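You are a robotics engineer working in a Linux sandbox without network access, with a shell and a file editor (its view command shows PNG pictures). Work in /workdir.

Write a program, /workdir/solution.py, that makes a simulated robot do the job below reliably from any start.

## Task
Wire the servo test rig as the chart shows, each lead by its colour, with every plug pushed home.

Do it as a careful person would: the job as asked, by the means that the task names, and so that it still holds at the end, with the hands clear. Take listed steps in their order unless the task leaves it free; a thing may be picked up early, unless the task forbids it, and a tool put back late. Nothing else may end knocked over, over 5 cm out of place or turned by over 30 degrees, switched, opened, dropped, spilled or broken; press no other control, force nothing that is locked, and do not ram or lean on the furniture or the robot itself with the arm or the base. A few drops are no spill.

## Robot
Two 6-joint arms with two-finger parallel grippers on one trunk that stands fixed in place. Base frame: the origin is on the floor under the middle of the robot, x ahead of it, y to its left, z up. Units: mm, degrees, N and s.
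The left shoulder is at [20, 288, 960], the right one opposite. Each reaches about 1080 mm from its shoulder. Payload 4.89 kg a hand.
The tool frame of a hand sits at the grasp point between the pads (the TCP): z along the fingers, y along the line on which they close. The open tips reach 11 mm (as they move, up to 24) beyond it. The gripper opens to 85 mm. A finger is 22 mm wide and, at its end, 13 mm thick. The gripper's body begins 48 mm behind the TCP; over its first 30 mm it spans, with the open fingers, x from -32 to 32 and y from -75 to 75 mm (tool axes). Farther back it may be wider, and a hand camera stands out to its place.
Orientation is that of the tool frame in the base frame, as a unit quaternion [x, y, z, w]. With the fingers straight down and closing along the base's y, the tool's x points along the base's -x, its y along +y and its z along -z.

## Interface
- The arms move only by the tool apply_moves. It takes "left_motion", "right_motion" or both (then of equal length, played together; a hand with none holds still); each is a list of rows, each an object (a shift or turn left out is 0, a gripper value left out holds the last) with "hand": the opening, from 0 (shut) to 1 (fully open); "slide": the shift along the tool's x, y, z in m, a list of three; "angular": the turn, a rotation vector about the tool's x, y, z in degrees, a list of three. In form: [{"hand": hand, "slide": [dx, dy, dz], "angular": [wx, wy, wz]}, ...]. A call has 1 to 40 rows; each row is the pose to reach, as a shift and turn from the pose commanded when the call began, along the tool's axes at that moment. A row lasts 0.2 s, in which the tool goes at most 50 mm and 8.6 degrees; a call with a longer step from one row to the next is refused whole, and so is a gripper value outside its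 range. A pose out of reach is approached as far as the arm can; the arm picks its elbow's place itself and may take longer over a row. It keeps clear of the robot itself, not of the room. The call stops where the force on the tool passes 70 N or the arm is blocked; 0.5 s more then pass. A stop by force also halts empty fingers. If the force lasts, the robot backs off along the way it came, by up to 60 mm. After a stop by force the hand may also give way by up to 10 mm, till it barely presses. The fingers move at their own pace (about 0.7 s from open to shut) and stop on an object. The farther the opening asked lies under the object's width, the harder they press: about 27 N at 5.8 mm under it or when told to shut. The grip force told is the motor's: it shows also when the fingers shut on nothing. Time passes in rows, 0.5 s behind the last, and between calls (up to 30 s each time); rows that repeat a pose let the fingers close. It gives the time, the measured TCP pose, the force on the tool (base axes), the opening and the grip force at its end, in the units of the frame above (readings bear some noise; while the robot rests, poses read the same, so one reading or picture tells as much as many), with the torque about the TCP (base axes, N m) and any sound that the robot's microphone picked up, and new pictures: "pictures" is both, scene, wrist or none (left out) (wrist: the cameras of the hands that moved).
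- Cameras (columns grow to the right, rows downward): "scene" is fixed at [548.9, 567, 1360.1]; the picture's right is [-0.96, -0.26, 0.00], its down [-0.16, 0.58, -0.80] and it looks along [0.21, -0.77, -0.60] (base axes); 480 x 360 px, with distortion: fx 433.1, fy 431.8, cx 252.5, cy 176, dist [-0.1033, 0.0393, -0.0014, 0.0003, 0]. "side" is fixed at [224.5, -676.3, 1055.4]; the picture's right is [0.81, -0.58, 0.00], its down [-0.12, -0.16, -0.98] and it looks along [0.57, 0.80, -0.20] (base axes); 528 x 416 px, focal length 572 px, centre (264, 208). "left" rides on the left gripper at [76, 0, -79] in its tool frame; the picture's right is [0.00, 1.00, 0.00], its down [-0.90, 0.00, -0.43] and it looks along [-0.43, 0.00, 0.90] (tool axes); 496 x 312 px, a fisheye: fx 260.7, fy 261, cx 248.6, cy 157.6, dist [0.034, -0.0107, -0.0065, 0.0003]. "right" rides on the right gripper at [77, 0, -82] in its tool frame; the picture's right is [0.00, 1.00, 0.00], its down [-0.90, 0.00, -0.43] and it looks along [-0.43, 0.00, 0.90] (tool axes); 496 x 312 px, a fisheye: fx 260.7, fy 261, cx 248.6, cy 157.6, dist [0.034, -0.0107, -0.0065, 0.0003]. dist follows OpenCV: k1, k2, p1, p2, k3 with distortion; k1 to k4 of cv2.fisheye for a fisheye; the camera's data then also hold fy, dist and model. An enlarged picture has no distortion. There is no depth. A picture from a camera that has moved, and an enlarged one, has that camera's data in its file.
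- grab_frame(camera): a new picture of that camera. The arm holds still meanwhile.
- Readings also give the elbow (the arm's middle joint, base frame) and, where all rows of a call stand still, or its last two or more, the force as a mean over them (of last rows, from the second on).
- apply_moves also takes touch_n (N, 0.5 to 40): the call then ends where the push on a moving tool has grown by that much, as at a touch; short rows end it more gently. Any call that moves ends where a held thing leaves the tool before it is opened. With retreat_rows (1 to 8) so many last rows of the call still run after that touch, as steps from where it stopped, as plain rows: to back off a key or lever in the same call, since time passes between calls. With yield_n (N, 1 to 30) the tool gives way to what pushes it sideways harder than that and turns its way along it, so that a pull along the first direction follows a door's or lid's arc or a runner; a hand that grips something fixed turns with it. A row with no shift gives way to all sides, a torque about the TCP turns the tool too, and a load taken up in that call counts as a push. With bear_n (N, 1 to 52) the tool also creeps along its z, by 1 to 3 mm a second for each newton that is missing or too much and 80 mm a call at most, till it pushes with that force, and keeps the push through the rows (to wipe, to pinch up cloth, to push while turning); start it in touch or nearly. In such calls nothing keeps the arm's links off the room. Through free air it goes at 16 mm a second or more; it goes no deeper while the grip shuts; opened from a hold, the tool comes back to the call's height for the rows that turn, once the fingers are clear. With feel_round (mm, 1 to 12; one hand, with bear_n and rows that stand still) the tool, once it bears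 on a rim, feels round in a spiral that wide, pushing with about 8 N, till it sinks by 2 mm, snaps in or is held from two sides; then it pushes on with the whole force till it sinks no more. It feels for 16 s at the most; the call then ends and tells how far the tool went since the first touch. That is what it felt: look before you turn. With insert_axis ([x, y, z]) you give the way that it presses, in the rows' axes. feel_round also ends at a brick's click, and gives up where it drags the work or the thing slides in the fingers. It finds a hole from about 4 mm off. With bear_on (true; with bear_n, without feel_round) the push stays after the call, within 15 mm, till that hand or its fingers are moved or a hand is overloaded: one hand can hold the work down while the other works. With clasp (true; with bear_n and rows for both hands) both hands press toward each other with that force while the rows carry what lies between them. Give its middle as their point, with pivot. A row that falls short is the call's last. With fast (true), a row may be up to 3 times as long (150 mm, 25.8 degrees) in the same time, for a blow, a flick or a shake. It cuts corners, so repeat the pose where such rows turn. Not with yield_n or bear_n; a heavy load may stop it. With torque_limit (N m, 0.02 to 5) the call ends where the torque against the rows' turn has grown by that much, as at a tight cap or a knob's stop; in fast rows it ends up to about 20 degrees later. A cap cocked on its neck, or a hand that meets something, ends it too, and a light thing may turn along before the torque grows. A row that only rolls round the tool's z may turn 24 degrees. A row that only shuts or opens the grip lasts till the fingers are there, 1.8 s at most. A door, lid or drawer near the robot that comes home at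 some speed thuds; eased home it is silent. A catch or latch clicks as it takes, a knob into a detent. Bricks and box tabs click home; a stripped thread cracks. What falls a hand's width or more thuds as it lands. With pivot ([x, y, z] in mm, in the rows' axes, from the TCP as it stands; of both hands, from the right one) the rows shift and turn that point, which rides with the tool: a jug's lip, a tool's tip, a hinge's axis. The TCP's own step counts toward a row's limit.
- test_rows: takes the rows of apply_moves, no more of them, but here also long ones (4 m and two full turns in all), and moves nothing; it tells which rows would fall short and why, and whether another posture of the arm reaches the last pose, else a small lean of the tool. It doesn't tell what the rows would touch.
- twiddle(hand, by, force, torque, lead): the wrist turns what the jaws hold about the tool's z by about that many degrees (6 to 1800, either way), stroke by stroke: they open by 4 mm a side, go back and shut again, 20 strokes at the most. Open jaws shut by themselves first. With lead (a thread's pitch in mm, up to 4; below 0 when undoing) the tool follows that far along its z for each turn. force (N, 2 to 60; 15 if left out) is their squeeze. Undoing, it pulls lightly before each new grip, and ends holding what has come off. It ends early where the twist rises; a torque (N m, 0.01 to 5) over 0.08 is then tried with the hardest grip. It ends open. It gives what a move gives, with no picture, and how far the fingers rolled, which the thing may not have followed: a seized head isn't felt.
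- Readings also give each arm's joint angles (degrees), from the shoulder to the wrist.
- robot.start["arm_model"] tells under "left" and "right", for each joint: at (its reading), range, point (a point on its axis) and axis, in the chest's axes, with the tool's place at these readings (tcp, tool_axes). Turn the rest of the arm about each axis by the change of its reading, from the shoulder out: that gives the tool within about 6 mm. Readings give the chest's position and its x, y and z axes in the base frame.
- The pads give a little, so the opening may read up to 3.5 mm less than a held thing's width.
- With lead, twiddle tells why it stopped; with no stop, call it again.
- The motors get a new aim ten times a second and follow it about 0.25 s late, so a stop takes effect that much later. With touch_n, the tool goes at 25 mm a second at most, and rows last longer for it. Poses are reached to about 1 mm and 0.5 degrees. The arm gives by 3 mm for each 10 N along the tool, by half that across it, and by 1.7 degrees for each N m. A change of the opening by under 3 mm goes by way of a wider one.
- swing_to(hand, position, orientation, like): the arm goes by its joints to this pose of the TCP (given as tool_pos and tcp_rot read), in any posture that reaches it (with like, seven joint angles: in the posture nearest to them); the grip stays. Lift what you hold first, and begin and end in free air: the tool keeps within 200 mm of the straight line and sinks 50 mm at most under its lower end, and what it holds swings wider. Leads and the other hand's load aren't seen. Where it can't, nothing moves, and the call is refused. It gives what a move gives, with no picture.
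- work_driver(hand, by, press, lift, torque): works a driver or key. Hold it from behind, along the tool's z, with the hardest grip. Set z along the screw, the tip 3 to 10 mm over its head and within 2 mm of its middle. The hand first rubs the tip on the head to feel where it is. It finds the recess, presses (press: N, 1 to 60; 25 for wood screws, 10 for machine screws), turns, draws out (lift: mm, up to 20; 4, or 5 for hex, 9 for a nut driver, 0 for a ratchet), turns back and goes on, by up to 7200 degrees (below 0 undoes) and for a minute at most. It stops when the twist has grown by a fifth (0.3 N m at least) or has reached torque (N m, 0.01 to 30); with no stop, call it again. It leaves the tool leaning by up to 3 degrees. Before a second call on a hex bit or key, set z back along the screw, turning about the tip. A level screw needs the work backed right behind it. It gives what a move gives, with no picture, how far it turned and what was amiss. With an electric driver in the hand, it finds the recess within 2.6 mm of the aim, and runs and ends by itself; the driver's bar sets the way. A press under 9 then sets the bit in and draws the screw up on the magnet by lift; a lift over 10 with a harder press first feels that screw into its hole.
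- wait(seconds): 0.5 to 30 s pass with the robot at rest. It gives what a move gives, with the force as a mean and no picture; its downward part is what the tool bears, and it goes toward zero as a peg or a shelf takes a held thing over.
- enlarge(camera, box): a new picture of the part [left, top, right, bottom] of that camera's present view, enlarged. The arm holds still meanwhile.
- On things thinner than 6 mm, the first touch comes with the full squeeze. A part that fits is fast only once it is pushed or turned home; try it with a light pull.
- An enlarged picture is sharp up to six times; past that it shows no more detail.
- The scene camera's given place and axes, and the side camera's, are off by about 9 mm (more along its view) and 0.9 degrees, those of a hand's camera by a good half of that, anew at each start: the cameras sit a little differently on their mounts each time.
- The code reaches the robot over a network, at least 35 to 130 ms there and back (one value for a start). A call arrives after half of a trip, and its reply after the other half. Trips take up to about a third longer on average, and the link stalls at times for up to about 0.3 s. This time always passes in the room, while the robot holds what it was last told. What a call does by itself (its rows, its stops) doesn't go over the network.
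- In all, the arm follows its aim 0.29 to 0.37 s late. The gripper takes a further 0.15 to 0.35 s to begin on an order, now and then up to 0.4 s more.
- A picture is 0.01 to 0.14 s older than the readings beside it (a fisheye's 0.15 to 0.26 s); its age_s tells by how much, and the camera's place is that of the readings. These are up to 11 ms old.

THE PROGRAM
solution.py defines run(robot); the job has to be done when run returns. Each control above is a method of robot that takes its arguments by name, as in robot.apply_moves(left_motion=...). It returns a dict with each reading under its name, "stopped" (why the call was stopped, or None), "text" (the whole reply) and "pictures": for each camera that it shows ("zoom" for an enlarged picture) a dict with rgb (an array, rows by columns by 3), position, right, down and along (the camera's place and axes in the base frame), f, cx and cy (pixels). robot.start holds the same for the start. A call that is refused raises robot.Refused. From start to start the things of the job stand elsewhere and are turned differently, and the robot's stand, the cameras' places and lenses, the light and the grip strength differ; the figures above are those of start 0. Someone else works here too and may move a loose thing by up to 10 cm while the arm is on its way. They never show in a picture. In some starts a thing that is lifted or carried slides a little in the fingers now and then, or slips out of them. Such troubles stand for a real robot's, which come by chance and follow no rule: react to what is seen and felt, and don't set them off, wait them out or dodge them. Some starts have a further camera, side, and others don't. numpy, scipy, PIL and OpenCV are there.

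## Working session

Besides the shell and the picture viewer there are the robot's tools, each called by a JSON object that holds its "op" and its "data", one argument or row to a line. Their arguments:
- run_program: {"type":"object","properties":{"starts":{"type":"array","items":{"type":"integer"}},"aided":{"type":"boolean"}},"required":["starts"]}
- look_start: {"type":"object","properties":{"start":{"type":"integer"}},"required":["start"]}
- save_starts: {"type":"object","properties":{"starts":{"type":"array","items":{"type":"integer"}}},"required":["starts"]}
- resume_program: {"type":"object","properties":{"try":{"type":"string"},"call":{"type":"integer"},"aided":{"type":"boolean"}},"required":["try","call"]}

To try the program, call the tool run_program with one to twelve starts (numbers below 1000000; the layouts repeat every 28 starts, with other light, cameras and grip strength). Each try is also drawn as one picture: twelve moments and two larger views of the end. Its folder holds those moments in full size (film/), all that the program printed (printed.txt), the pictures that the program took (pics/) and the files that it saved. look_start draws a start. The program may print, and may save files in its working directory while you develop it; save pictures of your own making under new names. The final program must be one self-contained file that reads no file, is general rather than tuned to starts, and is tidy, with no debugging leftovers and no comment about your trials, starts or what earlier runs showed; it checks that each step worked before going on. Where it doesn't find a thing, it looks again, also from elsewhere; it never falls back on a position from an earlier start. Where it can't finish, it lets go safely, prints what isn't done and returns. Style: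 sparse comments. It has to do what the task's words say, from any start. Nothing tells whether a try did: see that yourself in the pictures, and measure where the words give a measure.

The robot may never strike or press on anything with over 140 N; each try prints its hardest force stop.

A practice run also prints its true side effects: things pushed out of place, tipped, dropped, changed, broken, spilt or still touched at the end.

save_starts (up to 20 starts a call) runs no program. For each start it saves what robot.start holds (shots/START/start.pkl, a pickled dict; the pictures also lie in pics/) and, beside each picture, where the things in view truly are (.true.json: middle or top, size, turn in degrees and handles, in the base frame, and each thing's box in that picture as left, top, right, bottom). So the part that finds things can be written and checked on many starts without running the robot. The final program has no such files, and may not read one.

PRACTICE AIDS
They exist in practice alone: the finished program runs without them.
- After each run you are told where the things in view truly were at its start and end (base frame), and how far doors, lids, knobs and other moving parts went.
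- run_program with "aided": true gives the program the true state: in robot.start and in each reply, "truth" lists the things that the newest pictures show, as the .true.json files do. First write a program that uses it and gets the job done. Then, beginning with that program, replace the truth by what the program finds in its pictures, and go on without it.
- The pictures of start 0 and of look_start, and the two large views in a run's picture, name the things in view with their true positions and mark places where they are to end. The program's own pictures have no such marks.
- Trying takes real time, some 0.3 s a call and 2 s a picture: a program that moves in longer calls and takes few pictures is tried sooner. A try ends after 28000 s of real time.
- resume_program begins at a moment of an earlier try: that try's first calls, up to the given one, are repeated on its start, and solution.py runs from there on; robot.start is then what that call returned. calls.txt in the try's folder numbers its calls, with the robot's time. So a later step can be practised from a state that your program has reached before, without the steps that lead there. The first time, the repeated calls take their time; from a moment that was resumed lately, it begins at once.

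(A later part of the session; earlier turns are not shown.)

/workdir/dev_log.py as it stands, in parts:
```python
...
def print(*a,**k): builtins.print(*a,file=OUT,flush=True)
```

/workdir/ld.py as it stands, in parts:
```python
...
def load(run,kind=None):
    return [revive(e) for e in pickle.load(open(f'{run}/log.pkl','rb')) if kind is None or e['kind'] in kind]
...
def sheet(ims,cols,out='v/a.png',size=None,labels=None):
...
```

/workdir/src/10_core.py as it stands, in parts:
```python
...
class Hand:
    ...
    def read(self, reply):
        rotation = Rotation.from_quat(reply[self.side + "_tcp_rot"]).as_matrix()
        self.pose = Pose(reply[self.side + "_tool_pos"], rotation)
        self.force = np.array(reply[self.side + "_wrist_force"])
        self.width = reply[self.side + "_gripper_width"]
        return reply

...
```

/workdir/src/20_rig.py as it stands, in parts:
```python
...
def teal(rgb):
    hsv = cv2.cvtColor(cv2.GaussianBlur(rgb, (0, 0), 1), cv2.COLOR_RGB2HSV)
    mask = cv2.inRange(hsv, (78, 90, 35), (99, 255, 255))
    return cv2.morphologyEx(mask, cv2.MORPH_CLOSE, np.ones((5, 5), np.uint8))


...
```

View /workdir/runs/013_start7/film.png

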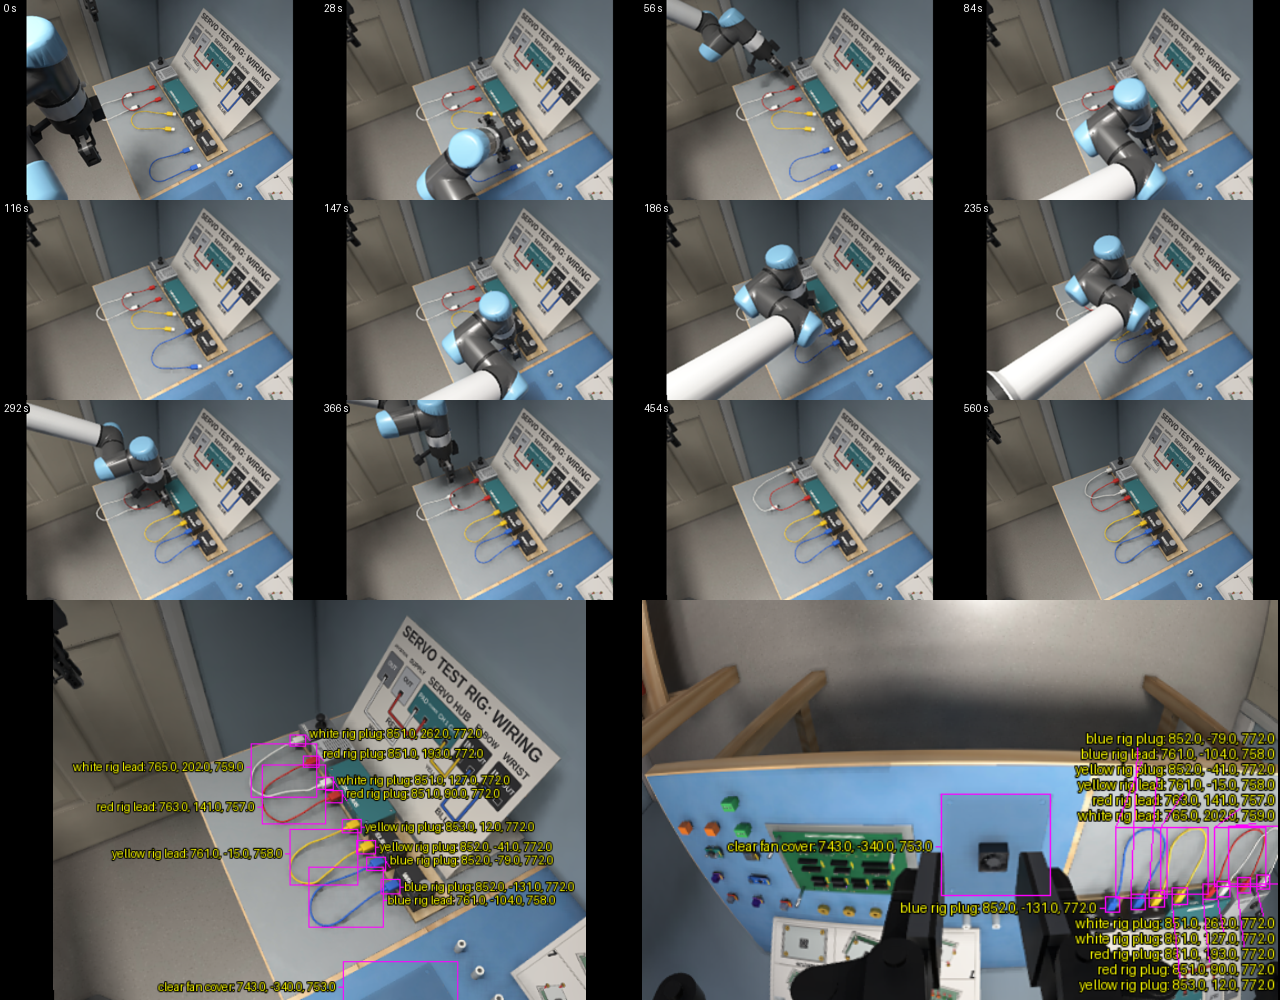

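{"op": "run_program", "data": {
  "starts": [0,8,9,10,11,12,13,15,16,18,20,21],
  "aided": true
}}

```text
start 0: the program ran to its end; ended at 473 s after 285 calls; force stops 0; side effects: none; picture: runs/014_start0/film.png
truly, at the start (base frame, mm): white rig lead middle [661.0, 132.0, 745.0]; white rig plug middle [757.0, 152.0, 748.0], turned -99.0 degrees; white rig plug middle [746.0, 84.0, 748.0], turned -100.0 degrees; red rig lead middle [742.0, 57.0, 745.0]; red rig plug middle [838.0, 64.0, 748.0], turned -107.0 degrees; red rig plug middle [820.0, -1.0, 748.0], turned -106.0 degrees; yellow rig lead middle [735.0, -96.0, 745.0]; yellow rig plug middle [828.0, -62.0, 748.0], turned -90.0 degrees; yellow rig plug middle [828.0, -130.0, 748.0], turned -90.0 degrees; blue rig lead middle [685.0, -253.0, 745.0]; blue rig plug middle [782.0, -229.0, 748.0], turned -96.0 degrees; blue rig plug middle [774.0, -297.0, 748.0], turned -96.0 degrees; clear fan cover middle [743.0, -440.0, 753.0], turned 0.0 degrees
truly, at the end (base frame, mm): white rig lead middle [764.0, 95.0, 759.0]; white rig plug middle [851.0, 161.0, 772.0], turned -90.0 degrees; white rig plug middle [850.0, 27.0, 772.0], turned -90.0 degrees; red rig lead middle [762.0, 42.0, 757.0]; red rig plug middle [851.0, 93.0, 772.0], turned -90.0 degrees; red rig plug middle [851.0, -10.0, 772.0], turned -90.0 degrees; yellow rig lead middle [761.0, -116.0, 758.0]; yellow rig plug middle [853.0, -88.0, 772.0], turned -90.0 degrees; yellow rig plug middle [852.0, -141.0, 772.0], turned -90.0 degrees; blue rig lead middle [761.0, -205.0, 758.0]; blue rig plug middle [852.0, -179.0, 772.0], turned -90.0 degrees; blue rig plug middle [852.0, -232.0, 772.0], turned -90.0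 degrees; clear fan cover middle [743.0, -440.0, 753.0], turned 0.0 degrees
home 8 setbacks 0 t 473

start 8: the program ran to its end; ended at 635 s after 343 calls; force stops 0; side effects: none; picture: runs/014_start8/film.png
truly, at the start (base frame, mm): white rig lead middle [666.0, 257.0, 745.0]; white rig plug middle [751.0, 304.0, 748.0], turned -81.0 degrees; white rig plug middle [762.0, 238.0, 748.0], turned -83.0 degrees; red rig lead middle [735.0, 187.0, 745.0]; red rig plug middle [830.0, 196.0, 748.0], turned -107.0 degrees; red rig plug middle [815.0, 130.0, 748.0], turned -105.0 degrees; yellow rig lead middle [739.0, -4.0, 750.0]; yellow rig plug middle [807.0, 68.0, 748.0], turned -66.0 degrees; yellow rig plug middle [835.0, 7.0, 748.0], turned -66.0 degrees; blue rig lead middle [655.0, -37.0, 745.0]; blue rig plug middle [755.0, -37.0, 748.0], turned -110.0 degrees; blue rig plug middle [732.0, -101.0, 748.0], turned -110.0 degrees; clear fan cover middle [743.0, -290.0, 753.0], turned 0.0 degrees; white cover spacer middle [898.0, -275.0, 758.0], turned 180.0 degrees; white cover spacer middle [898.0, -225.0, 758.0], turned 180.0 degrees; white cover spacer middle [898.0, -325.0, 758.0], turned 180.0 degrees
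truly, at the end (base frame, mm): white rig lead middle [765.0, 241.0, 760.0]; white rig plug middle [851.0, 311.0, 772.0], turned -90.0 degrees; white rig plug middle [851.0, 178.0, 772.0], turned -90.0 degrees; red rig lead middle [762.0, 191.0, 757.0]; red rig plug middle [851.0, 243.0, 772.0], turned -90.0 degrees; red rig plug middle [851.0, 140.0, 772.0], turned -90.0 degrees; yellow rig lead middle [762.0, 31.0, 760.0]; yellow rig plug middle [853.0, 62.0, 772.0], turned -90.0 degrees; yellow rig plug middle [853.0, 9.0, 772.0], turned -90.0 degrees; blue rig lead middle [760.0, -55.0, 758.0]; blue rig plug middle [851.0, -29.0, 773.0], turned -90.0 degrees; blue rig plug middle [853.0, -82.0, 772.0], turned -90.0 degrees; clear fan cover middle [743.0, -290.0, 753.0], turned 0.0 degrees
home 8 setbacks 3 t 634

start 9: the program ran to its end; ended at 535 s after 314 calls; force stops 0; side effects: none; picture: runs/014_start9/film.png
truly, at the start (base frame, mm): white rig lead middle [710.0, 161.0, 745.0]; white rig plug middle [807.0, 152.0, 748.0], turned -116.0 degrees; white rig plug middle [778.0, 91.0, 748.0], turned -116.0 degrees; red rig lead middle [651.0, -93.0, 745.0]; red rig plug middle [728.0, -33.0, 748.0], turned -72.0 degrees; red rig plug middle [748.0, -98.0, 748.0], turned -72.0 degrees; yellow rig lead middle [736.0, -98.0, 745.0]; yellow rig plug middle [829.0, -65.0, 748.0], turned -91.0 degrees; yellow rig plug middle [828.0, -133.0, 748.0], turned -91.0 degrees; blue rig lead middle [688.0, -234.0, 745.0]; blue rig plug middle [787.0, -246.0, 748.0], turned -117.0 degrees; blue rig plug middle [756.0, -307.0, 748.0], turned -117.0 degrees; clear fan cover middle [743.0, -440.0, 753.0], turned 0.0 degrees; white cover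 spacer middle [898.0, -375.0, 758.0], turned 180.0 degrees; white cover spacer middle [898.0, -425.0, 758.0], turned 180.0 degrees; white cover spacer middle [898.0, -475.0, 758.0], turned 180.0 degrees
truly, at the end (base frame, mm): white rig lead middle [764.0, 95.0, 758.0]; white rig plug middle [851.0, 161.0, 772.0], turned -90.0 degrees; white rig plug middle [850.0, 28.0, 773.0], turned -91.0 degrees; red rig lead middle [762.0, 42.0, 759.0]; red rig plug middle [851.0, 93.0, 772.0], turned -90.0 degrees; red rig plug middle [851.0, -10.0, 772.0], turned -90.0 degrees; yellow rig lead middle [761.0, -115.0, 758.0]; yellow rig plug middle [852.0, -88.0, 772.0], turned -90.0 degrees; yellow rig plug middle [852.0, -141.0, 772.0], turned -90.0 degrees; blue rig lead middle [761.0, -205.0, 758.0]; blue rig plug middle [852.0, -179.0, 772.0], turned -90.0 degrees; blue rig plug middle [852.0, -231.0, 772.0], turned -90.0 degrees; clear fan cover middle [743.0, -440.0, 753.0], turned 0.0 degrees
home 8 setbacks 1 t 535

start 10: the program ran to its end; ended at 490 s after 287 calls; force stops 0; side effects: none; picture: runs/014_start10/film.png
truly, at the start (base frame, mm): white rig lead middle [642.0, 163.0, 745.0]; white rig plug middle [732.0, 201.0, 748.0], turned -87.0 degrees; white rig plug middle [735.0, 133.0, 748.0], turned -87.0 degrees; red rig lead middle [732.0, 58.0, 746.0]; red rig plug middle [827.0, 83.0, 748.0], turned -96.0 degrees; red rig plug middle [817.0, 15.0, 748.0], turned -94.0 degrees; yellow rig lead middle [738.0, -17.0, 745.0]; yellow rig plug middle [836.0, -32.0, 748.0], turned -119.0 degrees; yellow rig plug middle [803.0, -91.0, 748.0], turned -119.0 degrees; blue rig lead middle [594.0, -84.0, 743.0]; blue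 rig plug middle [692.0, -68.0, 748.0], turned -101.0 degrees; blue rig plug middle [679.0, -135.0, 748.0], turned -101.0 degrees; clear fan cover middle [743.0, -390.0, 753.0], turned 0.0 degrees
truly, at the end (base frame, mm): white rig lead middle [811.0, 131.0, 791.0]; white rig plug middle [851.0, 212.0, 772.0], turned -90.0 degrees; white rig plug middle [850.0, 77.0, 772.0], turned -90.0 degrees; red rig lead middle [762.0, 91.0, 758.0]; red rig plug middle [851.0, 143.0, 772.0], turned -90.0 degrees; red rig plug middle [851.0, 40.0, 772.0], turned -90.0 degrees; yellow rig lead middle [761.0, -65.0, 758.0]; yellow rig plug middle [852.0, -38.0, 772.0], turned -90.0 degrees; yellow rig plug middle [852.0, -91.0, 772.0], turned -90.0 degrees; blue rig lead middle [761.0, -162.0, 758.0]; blue rig plug middle [852.0, -129.0, 772.0], turned -90.0 degrees; blue rig plug middle [852.0, -181.0, 772.0], turned -90.0 degrees; clear fan cover middle [743.0, -390.0, 753.0], turned 0.0 degrees
home 8 setbacks 0 t 490

start 11: the program ran to its end; ended at 11 s after 12 calls; force stops 0; side effects: none; picture: runs/014_start11/film.png
truly, at the start (base frame, mm): white rig lead middle [636.0, 149.0, 745.0]; white rig plug middle [720.0, 197.0, 748.0], turned -81.0 degrees; white rig plug middle [731.0, 130.0, 748.0], turned -81.0 degrees; red rig lead middle [747.0, 194.0, 745.0]; red rig plug middle [841.0, 168.0, 748.0], turned -126.0 degrees; red rig plug middle [802.0, 113.0, 748.0], turned -126.0 degrees; yellow rig lead middle [720.0, -52.0, 745.0]; yellow rig plug middle [814.0, -19.0, 748.0], turned -91.0 degrees; yellow rig plug middle [813.0, -87.0, 748.0], turned -91.0 degrees; blue rig lead middle [664.0, -215.0, 745.0]; blue rig plug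 middle [740.0, -151.0, 748.0], turned -70.0 degrees; blue rig plug middle [763.0, -215.0, 748.0], turned -70.0 degrees; clear fan cover middle [743.0, -390.0, 753.0], turned 0.0 degrees; white cover spacer middle [898.0, -325.0, 758.0], turned 180.0 degrees; white cover spacer middle [898.0, -375.0, 758.0], turned 180.0 degrees
truly, at the end (base frame, mm): white rig lead middle [636.0, 149.0, 745.0]; white rig plug middle [720.0, 197.0, 748.0], turned -81.0 degrees; white rig plug middle [731.0, 130.0, 748.0], turned -81.0 degrees; red rig lead middle [747.0, 194.0, 745.0]; red rig plug middle [841.0, 168.0, 748.0], turned -126.0 degrees; red rig plug middle [802.0, 113.0, 748.0], turned -126.0 degrees; yellow rig lead middle [720.0, -52.0, 745.0]; yellow rig plug middle [814.0, -19.0, 748.0], turned -91.0 degrees; yellow rig plug middle [813.0, -87.0, 748.0], turned -91.0 degrees; blue rig lead middle [664.0, -215.0, 745.0]; blue rig plug middle [740.0, -151.0, 748.0], turned -70.0 degrees; blue rig plug middle [763.0, -215.0, 748.0], turned -70.0 degrees; clear fan cover middle [743.0, -390.0, 753.0], turned 0.0 degrees
EXC
home 0 setbacks -8 t 11

start 12: the program ran to its end; ended at 619 s after 358 calls; force stops 0; side effects: none; picture: runs/014_start12/film.png
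truly, at the start (base frame, mm): white rig lead middle [634.0, 50.0, 745.0]; white rig plug middle [723.0, 89.0, 748.0], turned -87.0 degrees; white rig plug middle [727.0, 21.0, 748.0], turned -87.0 degrees; red rig lead middle [713.0, 50.0, 751.0]; red rig plug middle [800.0, 91.0, 748.0], turned -87.0 degrees; red rig plug middle [804.0, 23.0, 748.0], turned -87.0 degrees; yellow rig lead middle [659.0, -135.0, 745.0]; yellow rig plug middle [737.0, -75.0, 748.0], turned -73.0 degrees; yellow rig plug middle [758.0, -140.0, 748.0], turned -73.0 degrees; blue rig lead middle [669.0, -231.0, 745.0]; blue rig plug middle [768.0, -229.0, 748.0], turned -109.0 degrees; blue rig plug middle [746.0, -293.0, 748.0], turned -109.0 degrees; clear fan cover middle [743.0, -440.0, 753.0], turned 0.0 degrees; white cover spacer middle [898.0, -375.0, 758.0], turned 180.0 degrees
truly, at the end (base frame, mm): white rig lead middle [765.0, 95.0, 762.0]; white rig plug middle [851.0, 161.0, 772.0], turned -90.0 degrees; white rig plug middle [851.0, 27.0, 772.0], turned -90.0 degrees; red rig lead middle [764.0, 40.0, 760.0]; red rig plug middle [851.0, 93.0, 772.0], turned -90.0 degrees; red rig plug middle [851.0, -10.0, 772.0], turned -90.0 degrees; yellow rig lead middle [761.0, -116.0, 758.0]; yellow rig plug middle [852.0, -88.0, 772.0], turned -90.0 degrees; yellow rig plug middle [852.0, -141.0, 772.0], turned -90.0 degrees; blue rig lead middle [761.0, -205.0, 757.0]; blue rig plug middle [852.0, -179.0, 772.0], turned -90.0 degrees; blue rig plug middle [852.0, -231.0, 772.0], turned -90.0 degrees; clear fan cover middle [743.0, -440.0, 753.0], turned 0.0 degrees
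home 8 setbacks 3 t 618

start 13: the program ran to its end; ended at 541 s after 317 calls; force stops 0; side effects: none; picture: runs/014_start13/film.png
truly, at the start (base frame, mm): white rig lead middle [716.0, 140.0, 745.0]; white rig plug middle [812.0, 156.0, 748.0], turned -102.0 degrees; white rig plug middle [798.0, 89.0, 748.0], turned -102.0 degrees; red rig lead middle [670.0, -18.0, 746.0]; red rig plug middle [762.0, 30.0, 748.0], turned -78.0 degrees; red rig plug middle [752.0, -18.0, 749.0], turned -63.0 degrees; yellow rig lead middle [683.0, -97.0, 746.0]; yellow rig plug middle [774.0, -97.0, 748.0], turned -114.0 degrees; yellow rig plug middle [768.0, -155.0, 748.0], turned -108.0 degrees; blue rig lead middle [698.0, -274.0, 745.0]; blue rig plug middle [784.0, -225.0, 748.0], turned -80.0 degrees; blue rig plug middle [796.0, -292.0, 748.0], turned -80.0 degrees; clear fan cover middle [743.0, -440.0, 753.0], turned 0.0 degrees; white cover spacer middle [898.0, -375.0, 758.0], turned 180.0 degrees
truly, at the end (base frame, mm): white rig lead middle [764.0, 95.0, 757.0]; white rig plug middle [851.0, 162.0, 772.0], turned -90.0 degrees; white rig plug middle [851.0, 27.0, 772.0], turned -90.0 degrees; red rig lead middle [772.0, 12.0, 760.0]; red rig plug middle [851.0, 93.0, 772.0], turned -90.0 degrees; red rig plug middle [851.0, -10.0, 772.0], turned -90.0 degrees; yellow rig lead middle [765.0, -94.0, 759.0]; yellow rig plug middle [852.0, -88.0, 772.0], turned -90.0 degrees; yellow rig plug middle [852.0, -141.0, 772.0], turned -90.0 degrees; blue rig lead middle [761.0, -205.0, 758.0]; blue rig plug middle [852.0, -179.0, 772.0], turned -90.0 degrees; blue rig plug middle [852.0, -231.0, 772.0], turned -90.0 degrees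; clear fan cover middle [743.0, -440.0, 753.0], turned 0.0 degrees
home 8 setbacks 1 t 541

start 15: the program ran to its end; ended at 559 s after 326 calls; force stops 0; side effects: none; picture: runs/014_start15/film.png
truly, at the start (base frame, mm): white rig lead middle [600.0, 181.0, 743.0]; white rig plug middle [678.0, 238.0, 748.0], turned -75.0 degrees; white rig plug middle [696.0, 173.0, 748.0], turned -75.0 degrees; red rig lead middle [715.0, 213.0, 745.0]; red rig plug middle [805.0, 265.0, 748.0], turned -106.0 degrees; red rig plug middle [786.0, 200.0, 748.0], turned -106.0 degrees; yellow rig lead middle [709.0, 3.0, 745.0]; yellow rig plug middle [794.0, 55.0, 748.0], turned -81.0 degrees; yellow rig plug middle [806.0, -12.0, 748.0], turned -77.0 degrees; blue rig lead middle [665.0, -98.0, 745.0]; blue rig plug middle [756.0, -82.0, 748.0], turned -101.0 degrees; blue rig plug middle [759.0, -128.0, 748.0], turned -91.0 degrees; clear fan cover middle [743.0, -290.0, 753.0], turned 0.0 degrees; white cover spacer middle [898.0, -225.0, 758.0], turned 180.0 degrees
truly, at the end (base frame, mm): white rig lead middle [765.0, 249.0, 758.0]; white rig plug middle [851.0, 312.0, 772.0], turned -90.0 degrees; white rig plug middle [851.0, 177.0, 772.0], turned -90.0 degrees; red rig lead middle [774.0, 159.0, 757.0]; red rig plug middle [851.0, 243.0, 772.0], turned -90.0 degrees; red rig plug middle [851.0, 140.0, 772.0], turned -90.0 degrees; yellow rig lead middle [761.0, 35.0, 758.0]; yellow rig plug middle [853.0, 62.0, 772.0], turned -90.0 degrees; yellow rig plug middle [853.0, 8.0, 772.0], turned -90.0 degrees; blue rig lead middle [761.0, -54.0, 758.0]; blue rig plug middle [852.0, -30.0, 772.0], turned -90.0 degrees; blue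 rig plug middle [852.0, -81.0, 772.0], turned -90.0 degrees; clear fan cover middle [743.0, -290.0, 753.0], turned 0.0 degrees
home 8 setbacks 2 t 559

start 16: the program ran to its end; ended at 523 s after 304 calls; force stops 0; side effects: none; picture: runs/014_start16/film.png
truly, at the start (base frame, mm): white rig lead middle [607.0, 166.0, 744.0]; white rig plug middle [703.0, 185.0, 748.0], turned -99.0 degrees; white rig plug middle [691.0, 118.0, 748.0], turned -100.0 degrees; red rig lead middle [710.0, 140.0, 745.0]; red rig plug middle [799.0, 194.0, 748.0], turned -94.0 degrees; red rig plug middle [795.0, 126.0, 748.0], turned -94.0 degrees; yellow rig lead middle [686.0, 22.0, 745.0]; yellow rig plug middle [784.0, 30.0, 748.0], turned -106.0 degrees; yellow rig plug middle [766.0, -36.0, 748.0], turned -106.0 degrees; blue rig lead middle [636.0, -176.0, 745.0]; blue rig plug middle [694.0, -95.0, 748.0], turned -56.0 degrees; blue rig plug middle [732.0, -152.0, 748.0], turned -56.0 degrees; clear fan cover middle [743.0, -340.0, 753.0], turned 0.0 degrees; white cover spacer middle [898.0, -275.0, 758.0], turned 180.0 degrees; white cover spacer middle [898.0, -325.0, 758.0], turned 180.0 degrees; white cover spacer middle [898.0, -375.0, 758.0], turned 180.0 degrees
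truly, at the end (base frame, mm): white rig lead middle [763.0, 194.0, 760.0]; white rig plug middle [849.0, 261.0, 773.0], turned -89.0 degrees; white rig plug middle [850.0, 128.0, 772.0], turned -90.0 degrees; red rig lead middle [766.0, 122.0, 758.0]; red rig plug middle [851.0, 193.0, 772.0], turned -90.0 degrees; red rig plug middle [851.0, 90.0, 772.0], turned -90.0 degrees; yellow rig lead middle [761.0, -16.0, 758.0]; yellow rig plug middle [853.0, 12.0, 772.0], turned -90.0 degrees; yellow rig plug middle [852.0, -42.0, 772.0], turned -90.0 degrees; blue rig lead middle [761.0, -105.0, 758.0]; blue rig plug middle [852.0, -79.0, 772.0], turned -90.0 degrees; blue rig plug middle [852.0, -132.0, 772.0], turned -90.0 degrees; clear fan cover middle [743.0, -340.0, 753.0], turned 0.0 degrees
home 8 setbacks 0 t 523

start 18: the program ran to its end; ended at 14 s after 13 calls; force stops 0; side effects: none; picture: runs/014_start18/film.png
truly, at the start (base frame, mm): white rig lead middle [640.0, 205.0, 745.0]; white rig plug middle [737.0, 200.0, 748.0], turned -114.0 degrees; white rig plug middle [710.0, 138.0, 748.0], turned -114.0 degrees; red rig lead middle [733.0, 89.0, 745.0]; red rig plug middle [815.0, 148.0, 748.0], turned -79.0 degrees; red rig plug middle [827.0, 81.0, 748.0], turned -79.0 degrees; yellow rig lead middle [740.0, -44.0, 748.0]; yellow rig plug middle [834.0, -16.0, 748.0], turned -95.0 degrees; yellow rig plug middle [829.0, -84.0, 748.0], turned -95.0 degrees; blue rig lead middle [631.0, -117.0, 745.0]; blue rig plug middle [721.0, -76.0, 748.0], turned -86.0 degrees; blue rig plug middle [727.0, -144.0, 748.0], turned -86.0 degrees; clear fan cover middle [743.0, -390.0, 753.0], turned 0.0 degrees; white cover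 spacer middle [898.0, -325.0, 758.0], turned 180.0 degrees; white cover spacer middle [898.0, -375.0, 758.0], turned 180.0 degrees; white cover spacer middle [898.0, -425.0, 758.0], turned 180.0 degrees
truly, at the end (base frame, mm): white rig lead middle [640.0, 205.0, 745.0]; white rig plug middle [737.0, 200.0, 748.0], turned -114.0 degrees; white rig plug middle [710.0, 138.0, 748.0], turned -114.0 degrees; red rig lead middle [733.0, 89.0, 745.0]; red rig plug middle [815.0, 148.0, 748.0], turned -79.0 degrees; red rig plug middle [827.0, 81.0, 748.0], turned -79.0 degrees; yellow rig lead middle [740.0, -44.0, 748.0]; yellow rig plug middle [834.0, -16.0, 748.0], turned -95.0 degrees; yellow rig plug middle [829.0, -84.0, 748.0], turned -95.0 degrees; blue rig lead middle [631.0, -117.0, 745.0]; blue rig plug middle [721.0, -76.0, 748.0], turned -86.0 degrees; blue rig plug middle [727.0, -144.0, 748.0], turned -86.0 degrees; clear fan cover middle [743.0, -390.0, 753.0], turned 0.0 degrees
EXC
home 0 setbacks -8 t 14

start 20: the program ran to its end; ended at 481 s after 282 calls; force stops 0; side effects: none; picture: runs/014_start20/film.png
truly, at the start (base frame, mm): white rig lead middle [732.0, 236.0, 745.0]; white rig plug middle [829.0, 232.0, 748.0], turned -113.0 degrees; white rig plug middle [802.0, 170.0, 748.0], turned -113.0 degrees; red rig lead middle [748.0, 10.0, 745.0]; red rig plug middle [808.0, 21.0, 748.0], turned -65.0 degrees; red rig plug middle [837.0, -41.0, 748.0], turned -65.0 degrees; yellow rig lead middle [639.0, -65.0, 745.0]; yellow rig plug middle [723.0, -12.0, 748.0], turned -78.0 degrees; yellow rig plug middle [737.0, -78.0, 748.0], turned -78.0 degrees; blue rig lead middle [712.0, -252.0, 745.0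]; blue rig plug middle [786.0, -185.0, 748.0], turned -68.0 degrees; blue rig plug middle [811.0, -248.0, 748.0], turned -68.0 degrees; clear fan cover middle [743.0, -390.0, 753.0], turned 0.0 degrees; white cover spacer middle [898.0, -325.0, 758.0], turned 180.0 degrees; white cover spacer middle [898.0, -375.0, 758.0], turned 180.0 degrees
truly, at the end (base frame, mm): white rig lead middle [765.0, 141.0, 758.0]; white rig plug middle [851.0, 212.0, 772.0], turned -90.0 degrees; white rig plug middle [851.0, 78.0, 772.0], turned -90.0 degrees; red rig lead middle [775.0, 123.0, 758.0]; red rig plug middle [851.0, 143.0, 772.0], turned -90.0 degrees; red rig plug middle [851.0, 40.0, 772.0], turned -90.0 degrees; yellow rig lead middle [761.0, -66.0, 757.0]; yellow rig plug middle [852.0, -38.0, 772.0], turned -90.0 degrees; yellow rig plug middle [852.0, -91.0, 772.0], turned -90.0 degrees; blue rig lead middle [761.0, -155.0, 758.0]; blue rig plug middle [852.0, -129.0, 772.0], turned -90.0 degrees; blue rig plug middle [852.0, -181.0, 772.0], turned -90.0 degrees; clear fan cover middle [743.0, -390.0, 753.0], turned 0.0 degrees
home 8 setbacks 0 t 481

start 21: the program ran to its end; ended at 655 s after 366 calls; force stops 0; side effects: none; picture: runs/014_start21/film.png
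truly, at the start (base frame, mm): white rig lead middle [712.0, 309.0, 745.0]; white rig plug middle [809.0, 323.0, 748.0], turned -102.0 degrees; white rig plug middle [794.0, 256.0, 748.0], turned -102.0 degrees; red rig lead middle [716.0, 148.0, 745.0]; red rig plug middle [805.0, 177.0, 748.0], turned -86.0 degrees; red rig plug middle [809.0, 109.0, 748.0], turned -87.0 degrees; yellow rig lead middle [624.0, 43.0, 745.0]; yellow rig plug middle [715.0, 92.0, 748.0], turned -73.0 degrees; yellow rig plug middle [699.0, 64.0, 748.0], turned -52.0 degrees; blue rig lead middle [702.0, -65.0, 745.0]; blue rig plug middle [795.0, -28.0, 748.0], turned -84.0 degrees; blue rig plug middle [795.0, -93.0, 748.0], turned -90.0 degrees; clear fan cover middle [743.0, -290.0, 753.0], turned 0.0 degrees
truly, at the end (base frame, mm): white rig lead middle [764.0, 245.0, 757.0]; white rig plug middle [851.0, 311.0, 772.0], turned -90.0 degrees; white rig plug middle [851.0, 177.0, 772.0], turned -90.0 degrees; red rig lead middle [768.0, 212.0, 759.0]; red rig plug middle [851.0, 243.0, 772.0], turned -90.0 degrees; red rig plug middle [851.0, 140.0, 772.0], turned -90.0 degrees; yellow rig lead middle [762.0, 37.0, 758.0]; yellow rig plug middle [853.0, 62.0, 772.0], turned -90.0 degrees; yellow rig plug middle [853.0, 9.0, 772.0], turned -90.0 degrees; blue rig lead middle [761.0, -55.0, 758.0]; blue rig plug middle [852.0, -29.0, 772.0], turned -90.0 degrees; blue rig plug middle [852.0, -82.0, 772.0], turned -90.0 degrees; clear fan cover middle [743.0, -290.0, 753.0], turned 0.0 degrees
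home 8 setbacks 4 t 655
```

```bash
cd /workdir; cat runs/014_start11/out.txt runs/014_start18/out.txt; cat runs/014_start11/calls.txt; grep -n -E "gap|Trying|pop" runs/014_start16/out.txt
```

```text
Stopped: the rig was not found.
Traceback (most recent call last):
  File "solution.py", line 1198, in run
    try: _run(robot)
         ~~~~^^^^^^^
  File "solution.py", line 1099, in run
    job.release()
    ~~~~~~~~~~~^^
  File "solution.py", line 1064, in release
    if hand.pose.p[2] < self.rig.bench + 100:
                        ^^^^^^^^^^^^^^
AttributeError: 'NoneType' object has no attribute 'bench'
END [12 t=11] []
Stopped: the rig was not found.
Traceback (most recent call last):
  File "solution.py", line 1198, in run
    try: _run(robot)
         ~~~~^^^^^^^
  File "solution.py", line 1099, in run
    job.release()
    ~~~~~~~~~~~^^
  File "solution.py", line 1064, in release
    if hand.pose.p[2] < self.rig.bench + 100:
                        ^^^^^^^^^^^^^^
AttributeError: 'NoneType' object has no attribute 'bench'
END [13 t=14] []
1 1.7 s apply_moves
2 3.2 s apply_moves
3 3.3 s grab_frame
4 3.4 s grab_frame
5 5.0 s apply_moves
6 6.7 s apply_moves
7 6.8 s grab_frame
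8 6.9 s grab_frame
9 8.8 s apply_moves
10 10.7 s apply_moves
11 10.7 s grab_frame
12 10.8 s grab_frame
9:   gap ELBOW OUT 0.09 true[ 0.2  0.9 -0.2] yaw-0 tilt90
17:   gap WRIST IN -0.16 true[-1.  -0.1 -0.2] yaw-0 tilt90
25:   gap ELBOW IN -0.07 true[-0.8 -0.1 -0.2] yaw-0 tilt90
33:   gap CH 2 -0.14 true[ 0.3  0.9 -0.2] yaw-0 tilt90
41:   gap POWER 0.25 true[-0.   0.9 -0.2] yaw-0 tilt90
49:   gap SUPPLY OUT 0.03 true[ 0.2  0.9 -0.2] yaw-0 tilt89
58:   gap JOYSTICK OUT 0.8 true[-1.2 -0.1  0.9] yaw-0 tilt87
66:   gap PAD 0.01 true[-0.4  0.9 -0.2] yaw-0 tilt89
67:   gap JOYSTICK OUT 1.14 true[-1.2 -0.   0.9] yaw+1 tilt88
68:   gap SUPPLY OUT 0.01 true[ 0.2  0.9 -0.2] yaw-0 tilt89
69:   gap PAD 0.0 true[-0.4  0.9 -0.2] yaw-0 tilt89
70:   gap POWER 0.11 true[-0.   0.9 -0.2] yaw-0 tilt90
71:   gap CH 2 -0.06 true[ 0.3  0.9 -0.2] yaw-0 tilt90
72:   gap ELBOW IN 0.09 true[-0.8 -0.1 -0.2] yaw-0 tilt90
73:   gap ELBOW OUT -0.0 true[-0.8  0.9 -0.2] yaw-0 tilt90
74:   gap WRIST IN 0.21 true[-1.  -0.1 -0.2] yaw-0 tilt90
```

```bash
cd /workdir && for r in 8 9 10 12 13 15 16 20 21; do echo "== $r"; grep -E "Trying|pop|tow|FEEL|stopped|heard: [^s]" runs/014_start$r/out.txt | cut -c1-200; done
```

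```text
== 8
   plan_tow pinch [-227.3   95.6  -23.8] -18 end [-210.8  126.4  -23.8] -3
     tow [164 t=302] [-227.8   94.5   -4.4] F[0.2 0.5 0.3] w2.3  
   tow True
   plan_tow pinch [-137.9  137.3  -24.2] -29 end [-216.5  181.2  -24.2] -27
     tow [271 t=494] [-137.9  137.5   -6.1] F[0.1 1.4 2.6] w2.8  
   tow True
   plan_tow pinch [-166.3  157.5  -24.5] -42 end [-184.8  165.   -24.5] -32
     tow [293 t=541] [-166.2  157.4   -5.7] F[0.8 0.2 1.1] w6.9  
   tow True
== 9
Trying again: the fingers met something beside the blue plug.
== 10
   tow False
== 12
   plan_tow pinch [-168.7   52.   -24.1] -9 end [-218.1   60.1  -24.1] -7
     tow [259 t=443] [-169.5   52.3   -2.7] F[-0.1  0.5  1.1] w14.8 stopped in row 10 (left hand): the force on the tool changed by as muc 
     tow [260 t=445] [-169.5   52.3   -2.5] F[-0.3  0.1  0.6] w0.2  
Trying again: the white cable was missed.
   plan_tow pinch [-172.5   95.4  -24.3] -74 end [-240.5  112.1  -24.3] -30
     tow [278 t=480] [-173.7   95.3   -4.6] F[-0.6  0.6  0.8] w2.8  
   tow True
   plan_tow pinch [-175.6  144.1  -24.1] -4 end [-195.5  145.4  -24.1] -4
     tow [303 t=526] [-175.2  142.8   -6.1] F[ 0.  -0.3 -0.8] w6.8  
   tow True
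== 13
   plan_tow pinch [-122.7   50.   -24.2] 25 end [-154.4   35.2  -24.2] 25
     tow [263 t=448] [-121.7   50.5   -4.2] F[0.2 0.2 0.7] w6.6  
   tow True
== 15
     carry [227 t=383] [-127.7  151.8   36.1] F[ 0.1  0.1 -0.2] w0.1 stopped in row 12 (left hand): the held thing left the tool; the comma 
Trying again: the left hand did not arrive (stopped in row 12 (left hand): the held thing left the tool; the commanded pose is now the measured one).
   plan_tow pinch [-154.2   39.6  -24.1] -28 end [-198.4   63.1  -24.1] -20
     tow [273 t=466] [-154.4   39.6   -6. ] F[ 0.4  0.  -0.4] w0.9  
   tow True
== 16
     push_home [248 t=425] [-25.2 192.1  24.1] F[-3.9 -0.9 -0.4] w16.1 stopped in row 11 (left hand): the force on the tool changed by as muc 
     push_home [250 t=433] [-16.4 192.2  27.4] F[-3.4 -0.2  0.6] w16.1 stopped in row 3 (left hand): it sank and bears again, or is held from FEEL
== 20
== 21
   plan_tow pinch [-154.1   71.2  -23.5] 3 end [-236.9   35.9  -23.5] 10
     tow [196 t=334] [-154.7   70.2   -5.3] F[-0.1 -0.4  1.3] w2.8  
     tow [198 t=340] [-210.8   46.3    0.1] F[ 1.9 -0.7  1.3] w2.8 stopped in row 23 (left hand): the force on the tool changed by as muc 
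   tow True
   plan_tow pinch [-185.3  -72.9  -23.6] 37 end [-213.2  -94.   -23.6] 38
     tow [242 t=424] [-186.1  -72.    -5.4] F[ 0.6 -0.2  0.3] w7.0  
   tow True
   plan_tow pinch [-130.2 -110.3  -23.8] -25 end [-193.4  -80.3  -23.8] -26
     tow [291 t=513] [-130.5 -112.2   -5.4] F[-0.8  0.7 -0.2] w2.9  
   tow True
   plan_tow pinch [-175.3 -100.1  -23.8] -62 end [-190.1  -86.6  -23.8] -52
     tow [314 t=559] [-175.1 -100.4   -5.4] F[-0.3 -1.2 -0.1] w6.5  
   tow True
```

```bash
cd /workdir && ls runs/014_start11/pics; python3 -c "
exec(open('ld.py').read())
from PIL import Image
ims=[];lab=[]
for r in (11,18):
    for f in sorted(glob.glob(f'runs/014_start{r}/pics/*.png')):
        if 'left' in f or 'right' in f:
            im=np.array(Image.open(f).convert('RGB')); m=teal(im)>0
            im=im.copy(); im[m]=(255,0,255); ims.append(im);lab.append(f[5:])
sheet(ims,4,labels=lab)
"
```

```text
000_left.json
000_left.png
000_right.json
000_right.png
000_scene.json
000_scene.png
000_side.json
000_side.png
003_left.json
003_left.png
004_right.json
004_right.png
008_left.json
008_left.png
009_right.json
009_right.png
013_left.json
013_left.png
014_right.json
014_right.png
```

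View /workdir/v/a.png

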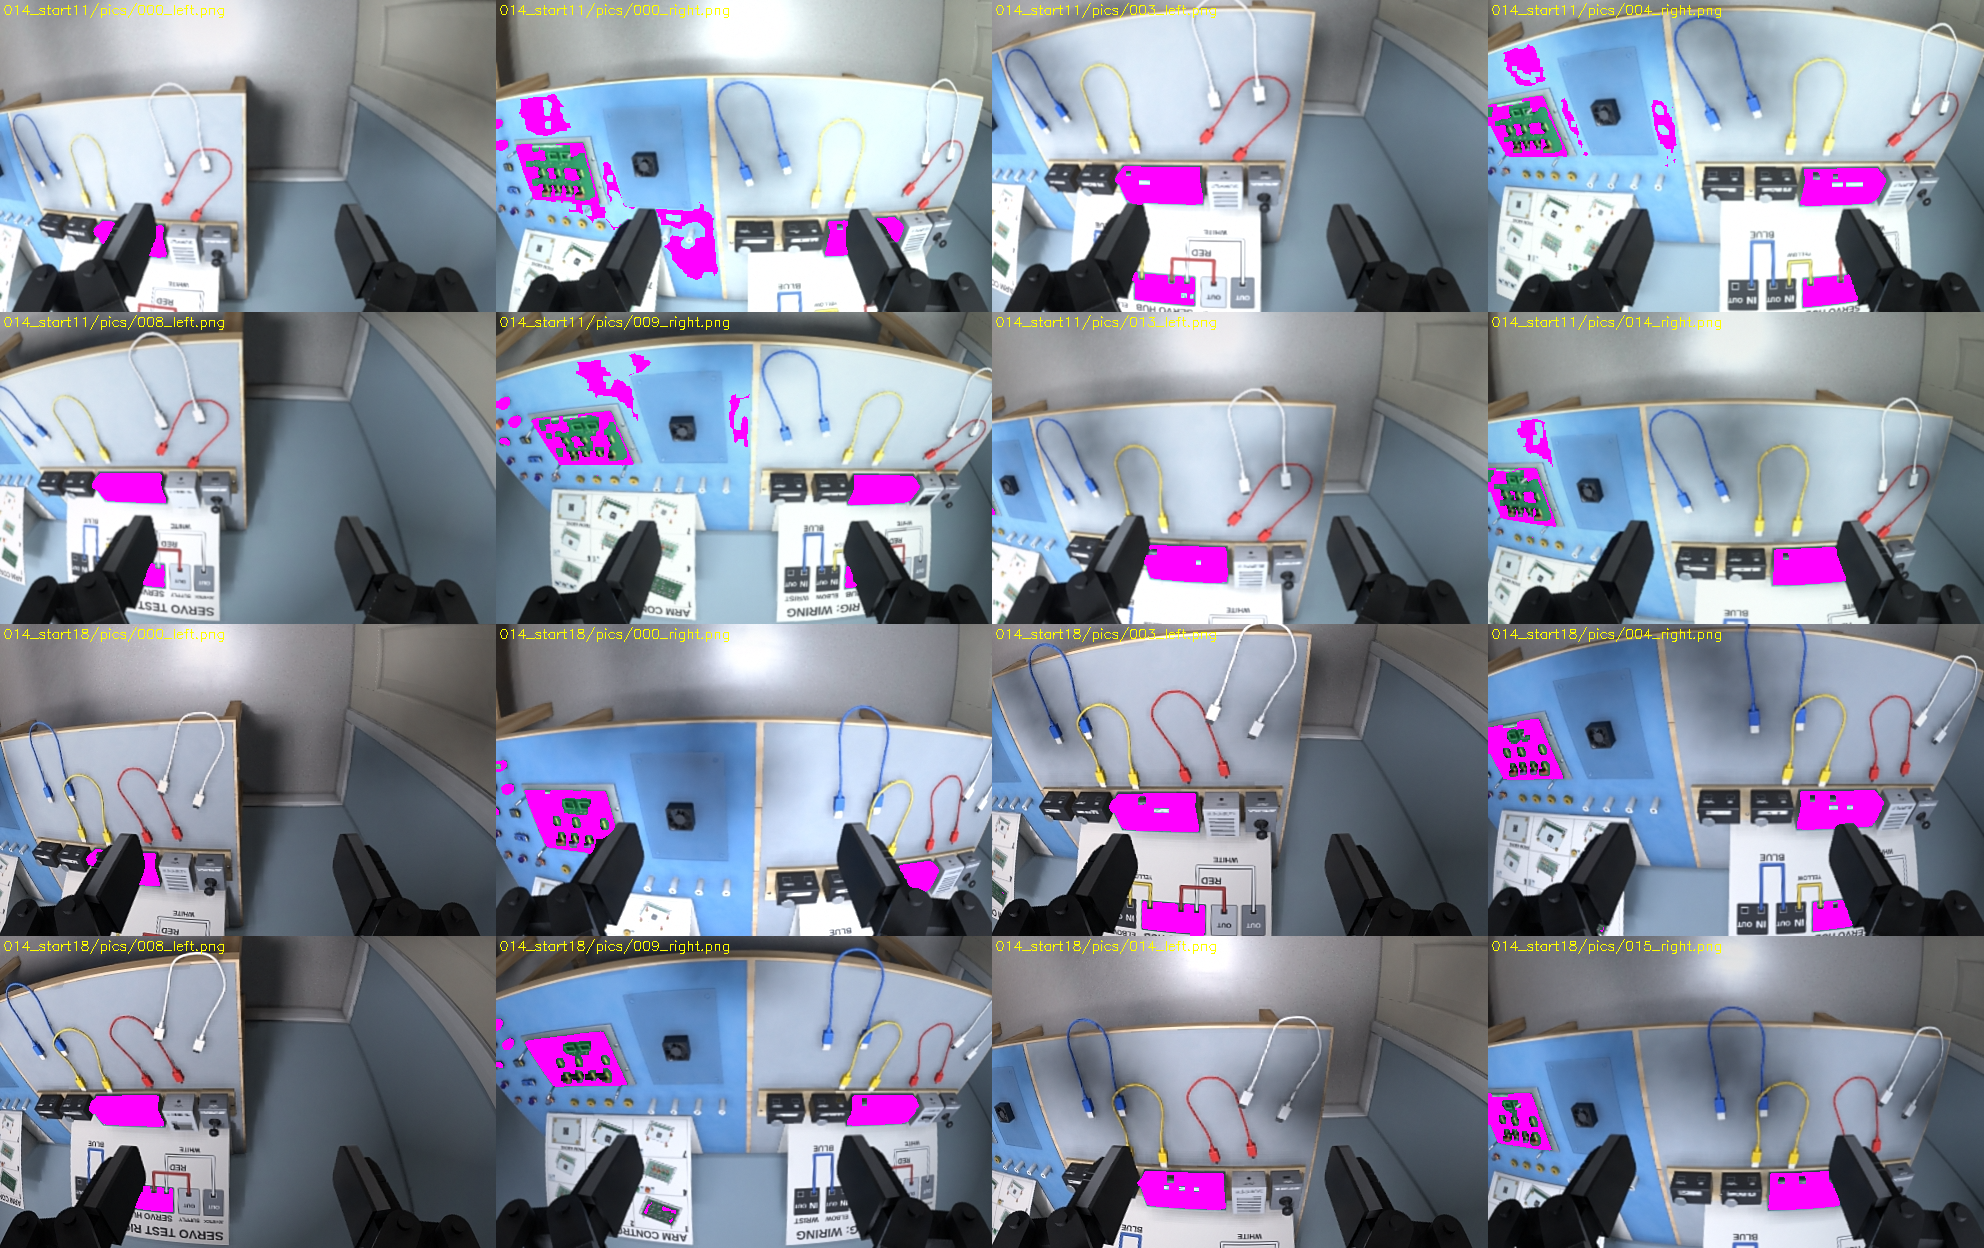

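```bash
cd /workdir && ls shots | tr '\n' ' '; ls shots/0; python3 -c "
import json;print(json.load(open('shots/0/pics/000_right.true.json')))" | cut -c1-800
```

```text
0 1 10 11 12 13 14 15 16 17 18 19 2 20 21 22 23 24 25 26 27 3 4 5 6 7 8 9 pics
start.pkl
{'time_s': 0.0, 'things': [{'name': 'white rig lead', 'centre': [661.0, 132.0, 745.0], 'corners': [[727.0, 87.0, 749.0], [738.0, 155.0, 748.0], [619.0, 161.0, 744.0], [614.0, 108.0, 744.0]], 'top_z': 749.0, 'box': [434, 131, 474, 194]}, {'name': 'white rig plug', 'centre': [757.0, 152.0, 748.0], 'size': [16.0, 12.0, 43.0], 'yaw': -99.0, 'tilt': 90, 'foot_top_z': [742.0, 754.0], 'box': [445, 191, 457, 209]}, {'name': 'white rig plug', 'centre': [746.0, 84.0, 748.0], 'size': [16.0, 12.0, 43.0], 'yaw': -100.0, 'tilt': 89, 'foot_top_z': [742.0, 755.0], 'box': [424, 190, 436, 208]}, {'name': 'red rig lead', 'centre': [742.0, 57.0, 745.0], 'corners': [[801.0, 4.0, 748.0], [819.0, 70.0, 748.0], [705.0, 96.0, 744.0], [696.0, 37.0, 744.0]], 'top_z': 748.0, 'box': [390, 171, 441, 230]}, {'name': 're
```

{"op": "save_starts", "data": {
  "starts": [100,101,102,103,104,105,106,107,108,109,110,111,112,113,114,115,116,117,118,119]
}}

```text
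shots/100: start.pkl, pics/000_scene.true.json, pics/000_right.true.json, pics/000_left.true.json, pics/000_side.true.json
shots/101: start.pkl, pics/000_scene.true.json, pics/000_right.true.json, pics/000_left.true.json, pics/000_side.true.json
shots/102: start.pkl, pics/000_scene.true.json, pics/000_right.true.json, pics/000_left.true.json, pics/000_side.true.json
shots/103: start.pkl, pics/000_scene.true.json, pics/000_right.true.json, pics/000_left.true.json, pics/000_side.true.json
shots/104: start.pkl, pics/000_scene.true.json, pics/000_right.true.json, pics/000_left.true.json, pics/000_side.true.json
shots/105: start.pkl, pics/000_scene.true.json, pics/000_right.true.json, pics/000_left.true.json, pics/000_side.true.json
shots/106: start.pkl, pics/000_scene.true.json, pics/000_right.true.json, pics/000_left.true.json, pics/000_side.true.json
shots/107: start.pkl, pics/000_scene.true.json, pics/000_right.true.json, pics/000_left.true.json, pics/000_side.true.json
shots/108: start.pkl, pics/000_scene.true.json, pics/000_right.true.json, pics/000_left.true.json, pics/000_side.true.json
shots/109: start.pkl, pics/000_scene.true.json, pics/000_right.true.json, pics/000_left.true.json, pics/000_side.true.json
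shots/110: start.pkl, pics/000_scene.true.json, pics/000_right.true.json, pics/000_left.true.json, pics/000_side.true.json
shots/111: start.pkl, pics/000_scene.true.json, pics/000_right.true.json, pics/000_left.true.json, pics/000_side.true.json
shots/112: start.pkl, pics/000_scene.true.json, pics/000_right.true.json, pics/000_left.true.json, pics/000_side.true.json
shots/113: start.pkl, pics/000_scene.true.json, pics/000_right.true.json, pics/000_left.true.json, pics/000_side.true.json
shots/114: start.pkl, pics/000_scene.true.json, pics/000_right.true.json, pics/000_left.true.json, pics/000_side.true.json
shots/115: start.pkl, pics/000_scene.true.json, pics/000_right.true.json, pics/000_left.true.json, pics/000_side.true.json
shots/116: start.pkl, pics/000_scene.true.json, pics/000_right.true.json, pics/000_left.true.json, pics/000_side.true.json
shots/117: start.pkl, pics/000_scene.true.json, pics/000_right.true.json, pics/000_left.true.json, pics/000_side.true.json
shots/118: start.pkl, pics/000_scene.true.json, pics/000_right.true.json, pics/000_left.true.json, pics/000_side.true.json
shots/119: start.pkl, pics/000_scene.true.json, pics/000_right.true.json, pics/000_left.true.json, pics/000_side.true.json
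```

{"op": "save_starts", "data": {
  "starts": [120,121,122,123,124,125,126,127,128,129,130,131,132,133,134,135,136,137,138,139]
}}

```text
shots/120: start.pkl, pics/000_scene.true.json, pics/000_right.true.json, pics/000_left.true.json, pics/000_side.true.json
shots/121: start.pkl, pics/000_scene.true.json, pics/000_right.true.json, pics/000_left.true.json, pics/000_side.true.json
shots/122: start.pkl, pics/000_scene.true.json, pics/000_right.true.json, pics/000_left.true.json, pics/000_side.true.json
shots/123: start.pkl, pics/000_scene.true.json, pics/000_right.true.json, pics/000_left.true.json, pics/000_side.true.json
shots/124: start.pkl, pics/000_scene.true.json, pics/000_right.true.json, pics/000_left.true.json, pics/000_side.true.json
shots/125: start.pkl, pics/000_scene.true.json, pics/000_right.true.json, pics/000_left.true.json, pics/000_side.true.json
shots/126: start.pkl, pics/000_scene.true.json, pics/000_right.true.json, pics/000_left.true.json, pics/000_side.true.json
shots/127: start.pkl, pics/000_scene.true.json, pics/000_right.true.json, pics/000_left.true.json, pics/000_side.true.json
shots/128: start.pkl, pics/000_scene.true.json, pics/000_right.true.json, pics/000_left.true.json, pics/000_side.true.json
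shots/129: start.pkl, pics/000_scene.true.json, pics/000_right.true.json, pics/000_left.true.json, pics/000_side.true.json
shots/130: start.pkl, pics/000_scene.true.json, pics/000_right.true.json, pics/000_left.true.json, pics/000_side.true.json
shots/131: start.pkl, pics/000_scene.true.json, pics/000_right.true.json, pics/000_left.true.json, pics/000_side.true.json
shots/132: start.pkl, pics/000_scene.true.json, pics/000_right.true.json, pics/000_left.true.json, pics/000_side.true.json
shots/133: start.pkl, pics/000_scene.true.json, pics/000_right.true.json, pics/000_left.true.json, pics/000_side.true.json
shots/134: start.pkl, pics/000_scene.true.json, pics/000_right.true.json, pics/000_left.true.json, pics/000_side.true.json
shots/135: start.pkl, pics/000_scene.true.json, pics/000_right.true.json, pics/000_left.true.json, pics/000_side.true.json
shots/136: start.pkl, pics/000_scene.true.json, pics/000_right.true.json, pics/000_left.true.json, pics/000_side.true.json
shots/137: start.pkl, pics/000_scene.true.json, pics/000_right.true.json, pics/000_left.true.json, pics/000_side.true.json
shots/138: start.pkl, pics/000_scene.true.json, pics/000_right.true.json, pics/000_left.true.json, pics/000_side.true.json
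shots/139: start.pkl, pics/000_scene.true.json, pics/000_right.true.json, pics/000_left.true.json, pics/000_side.true.json
```

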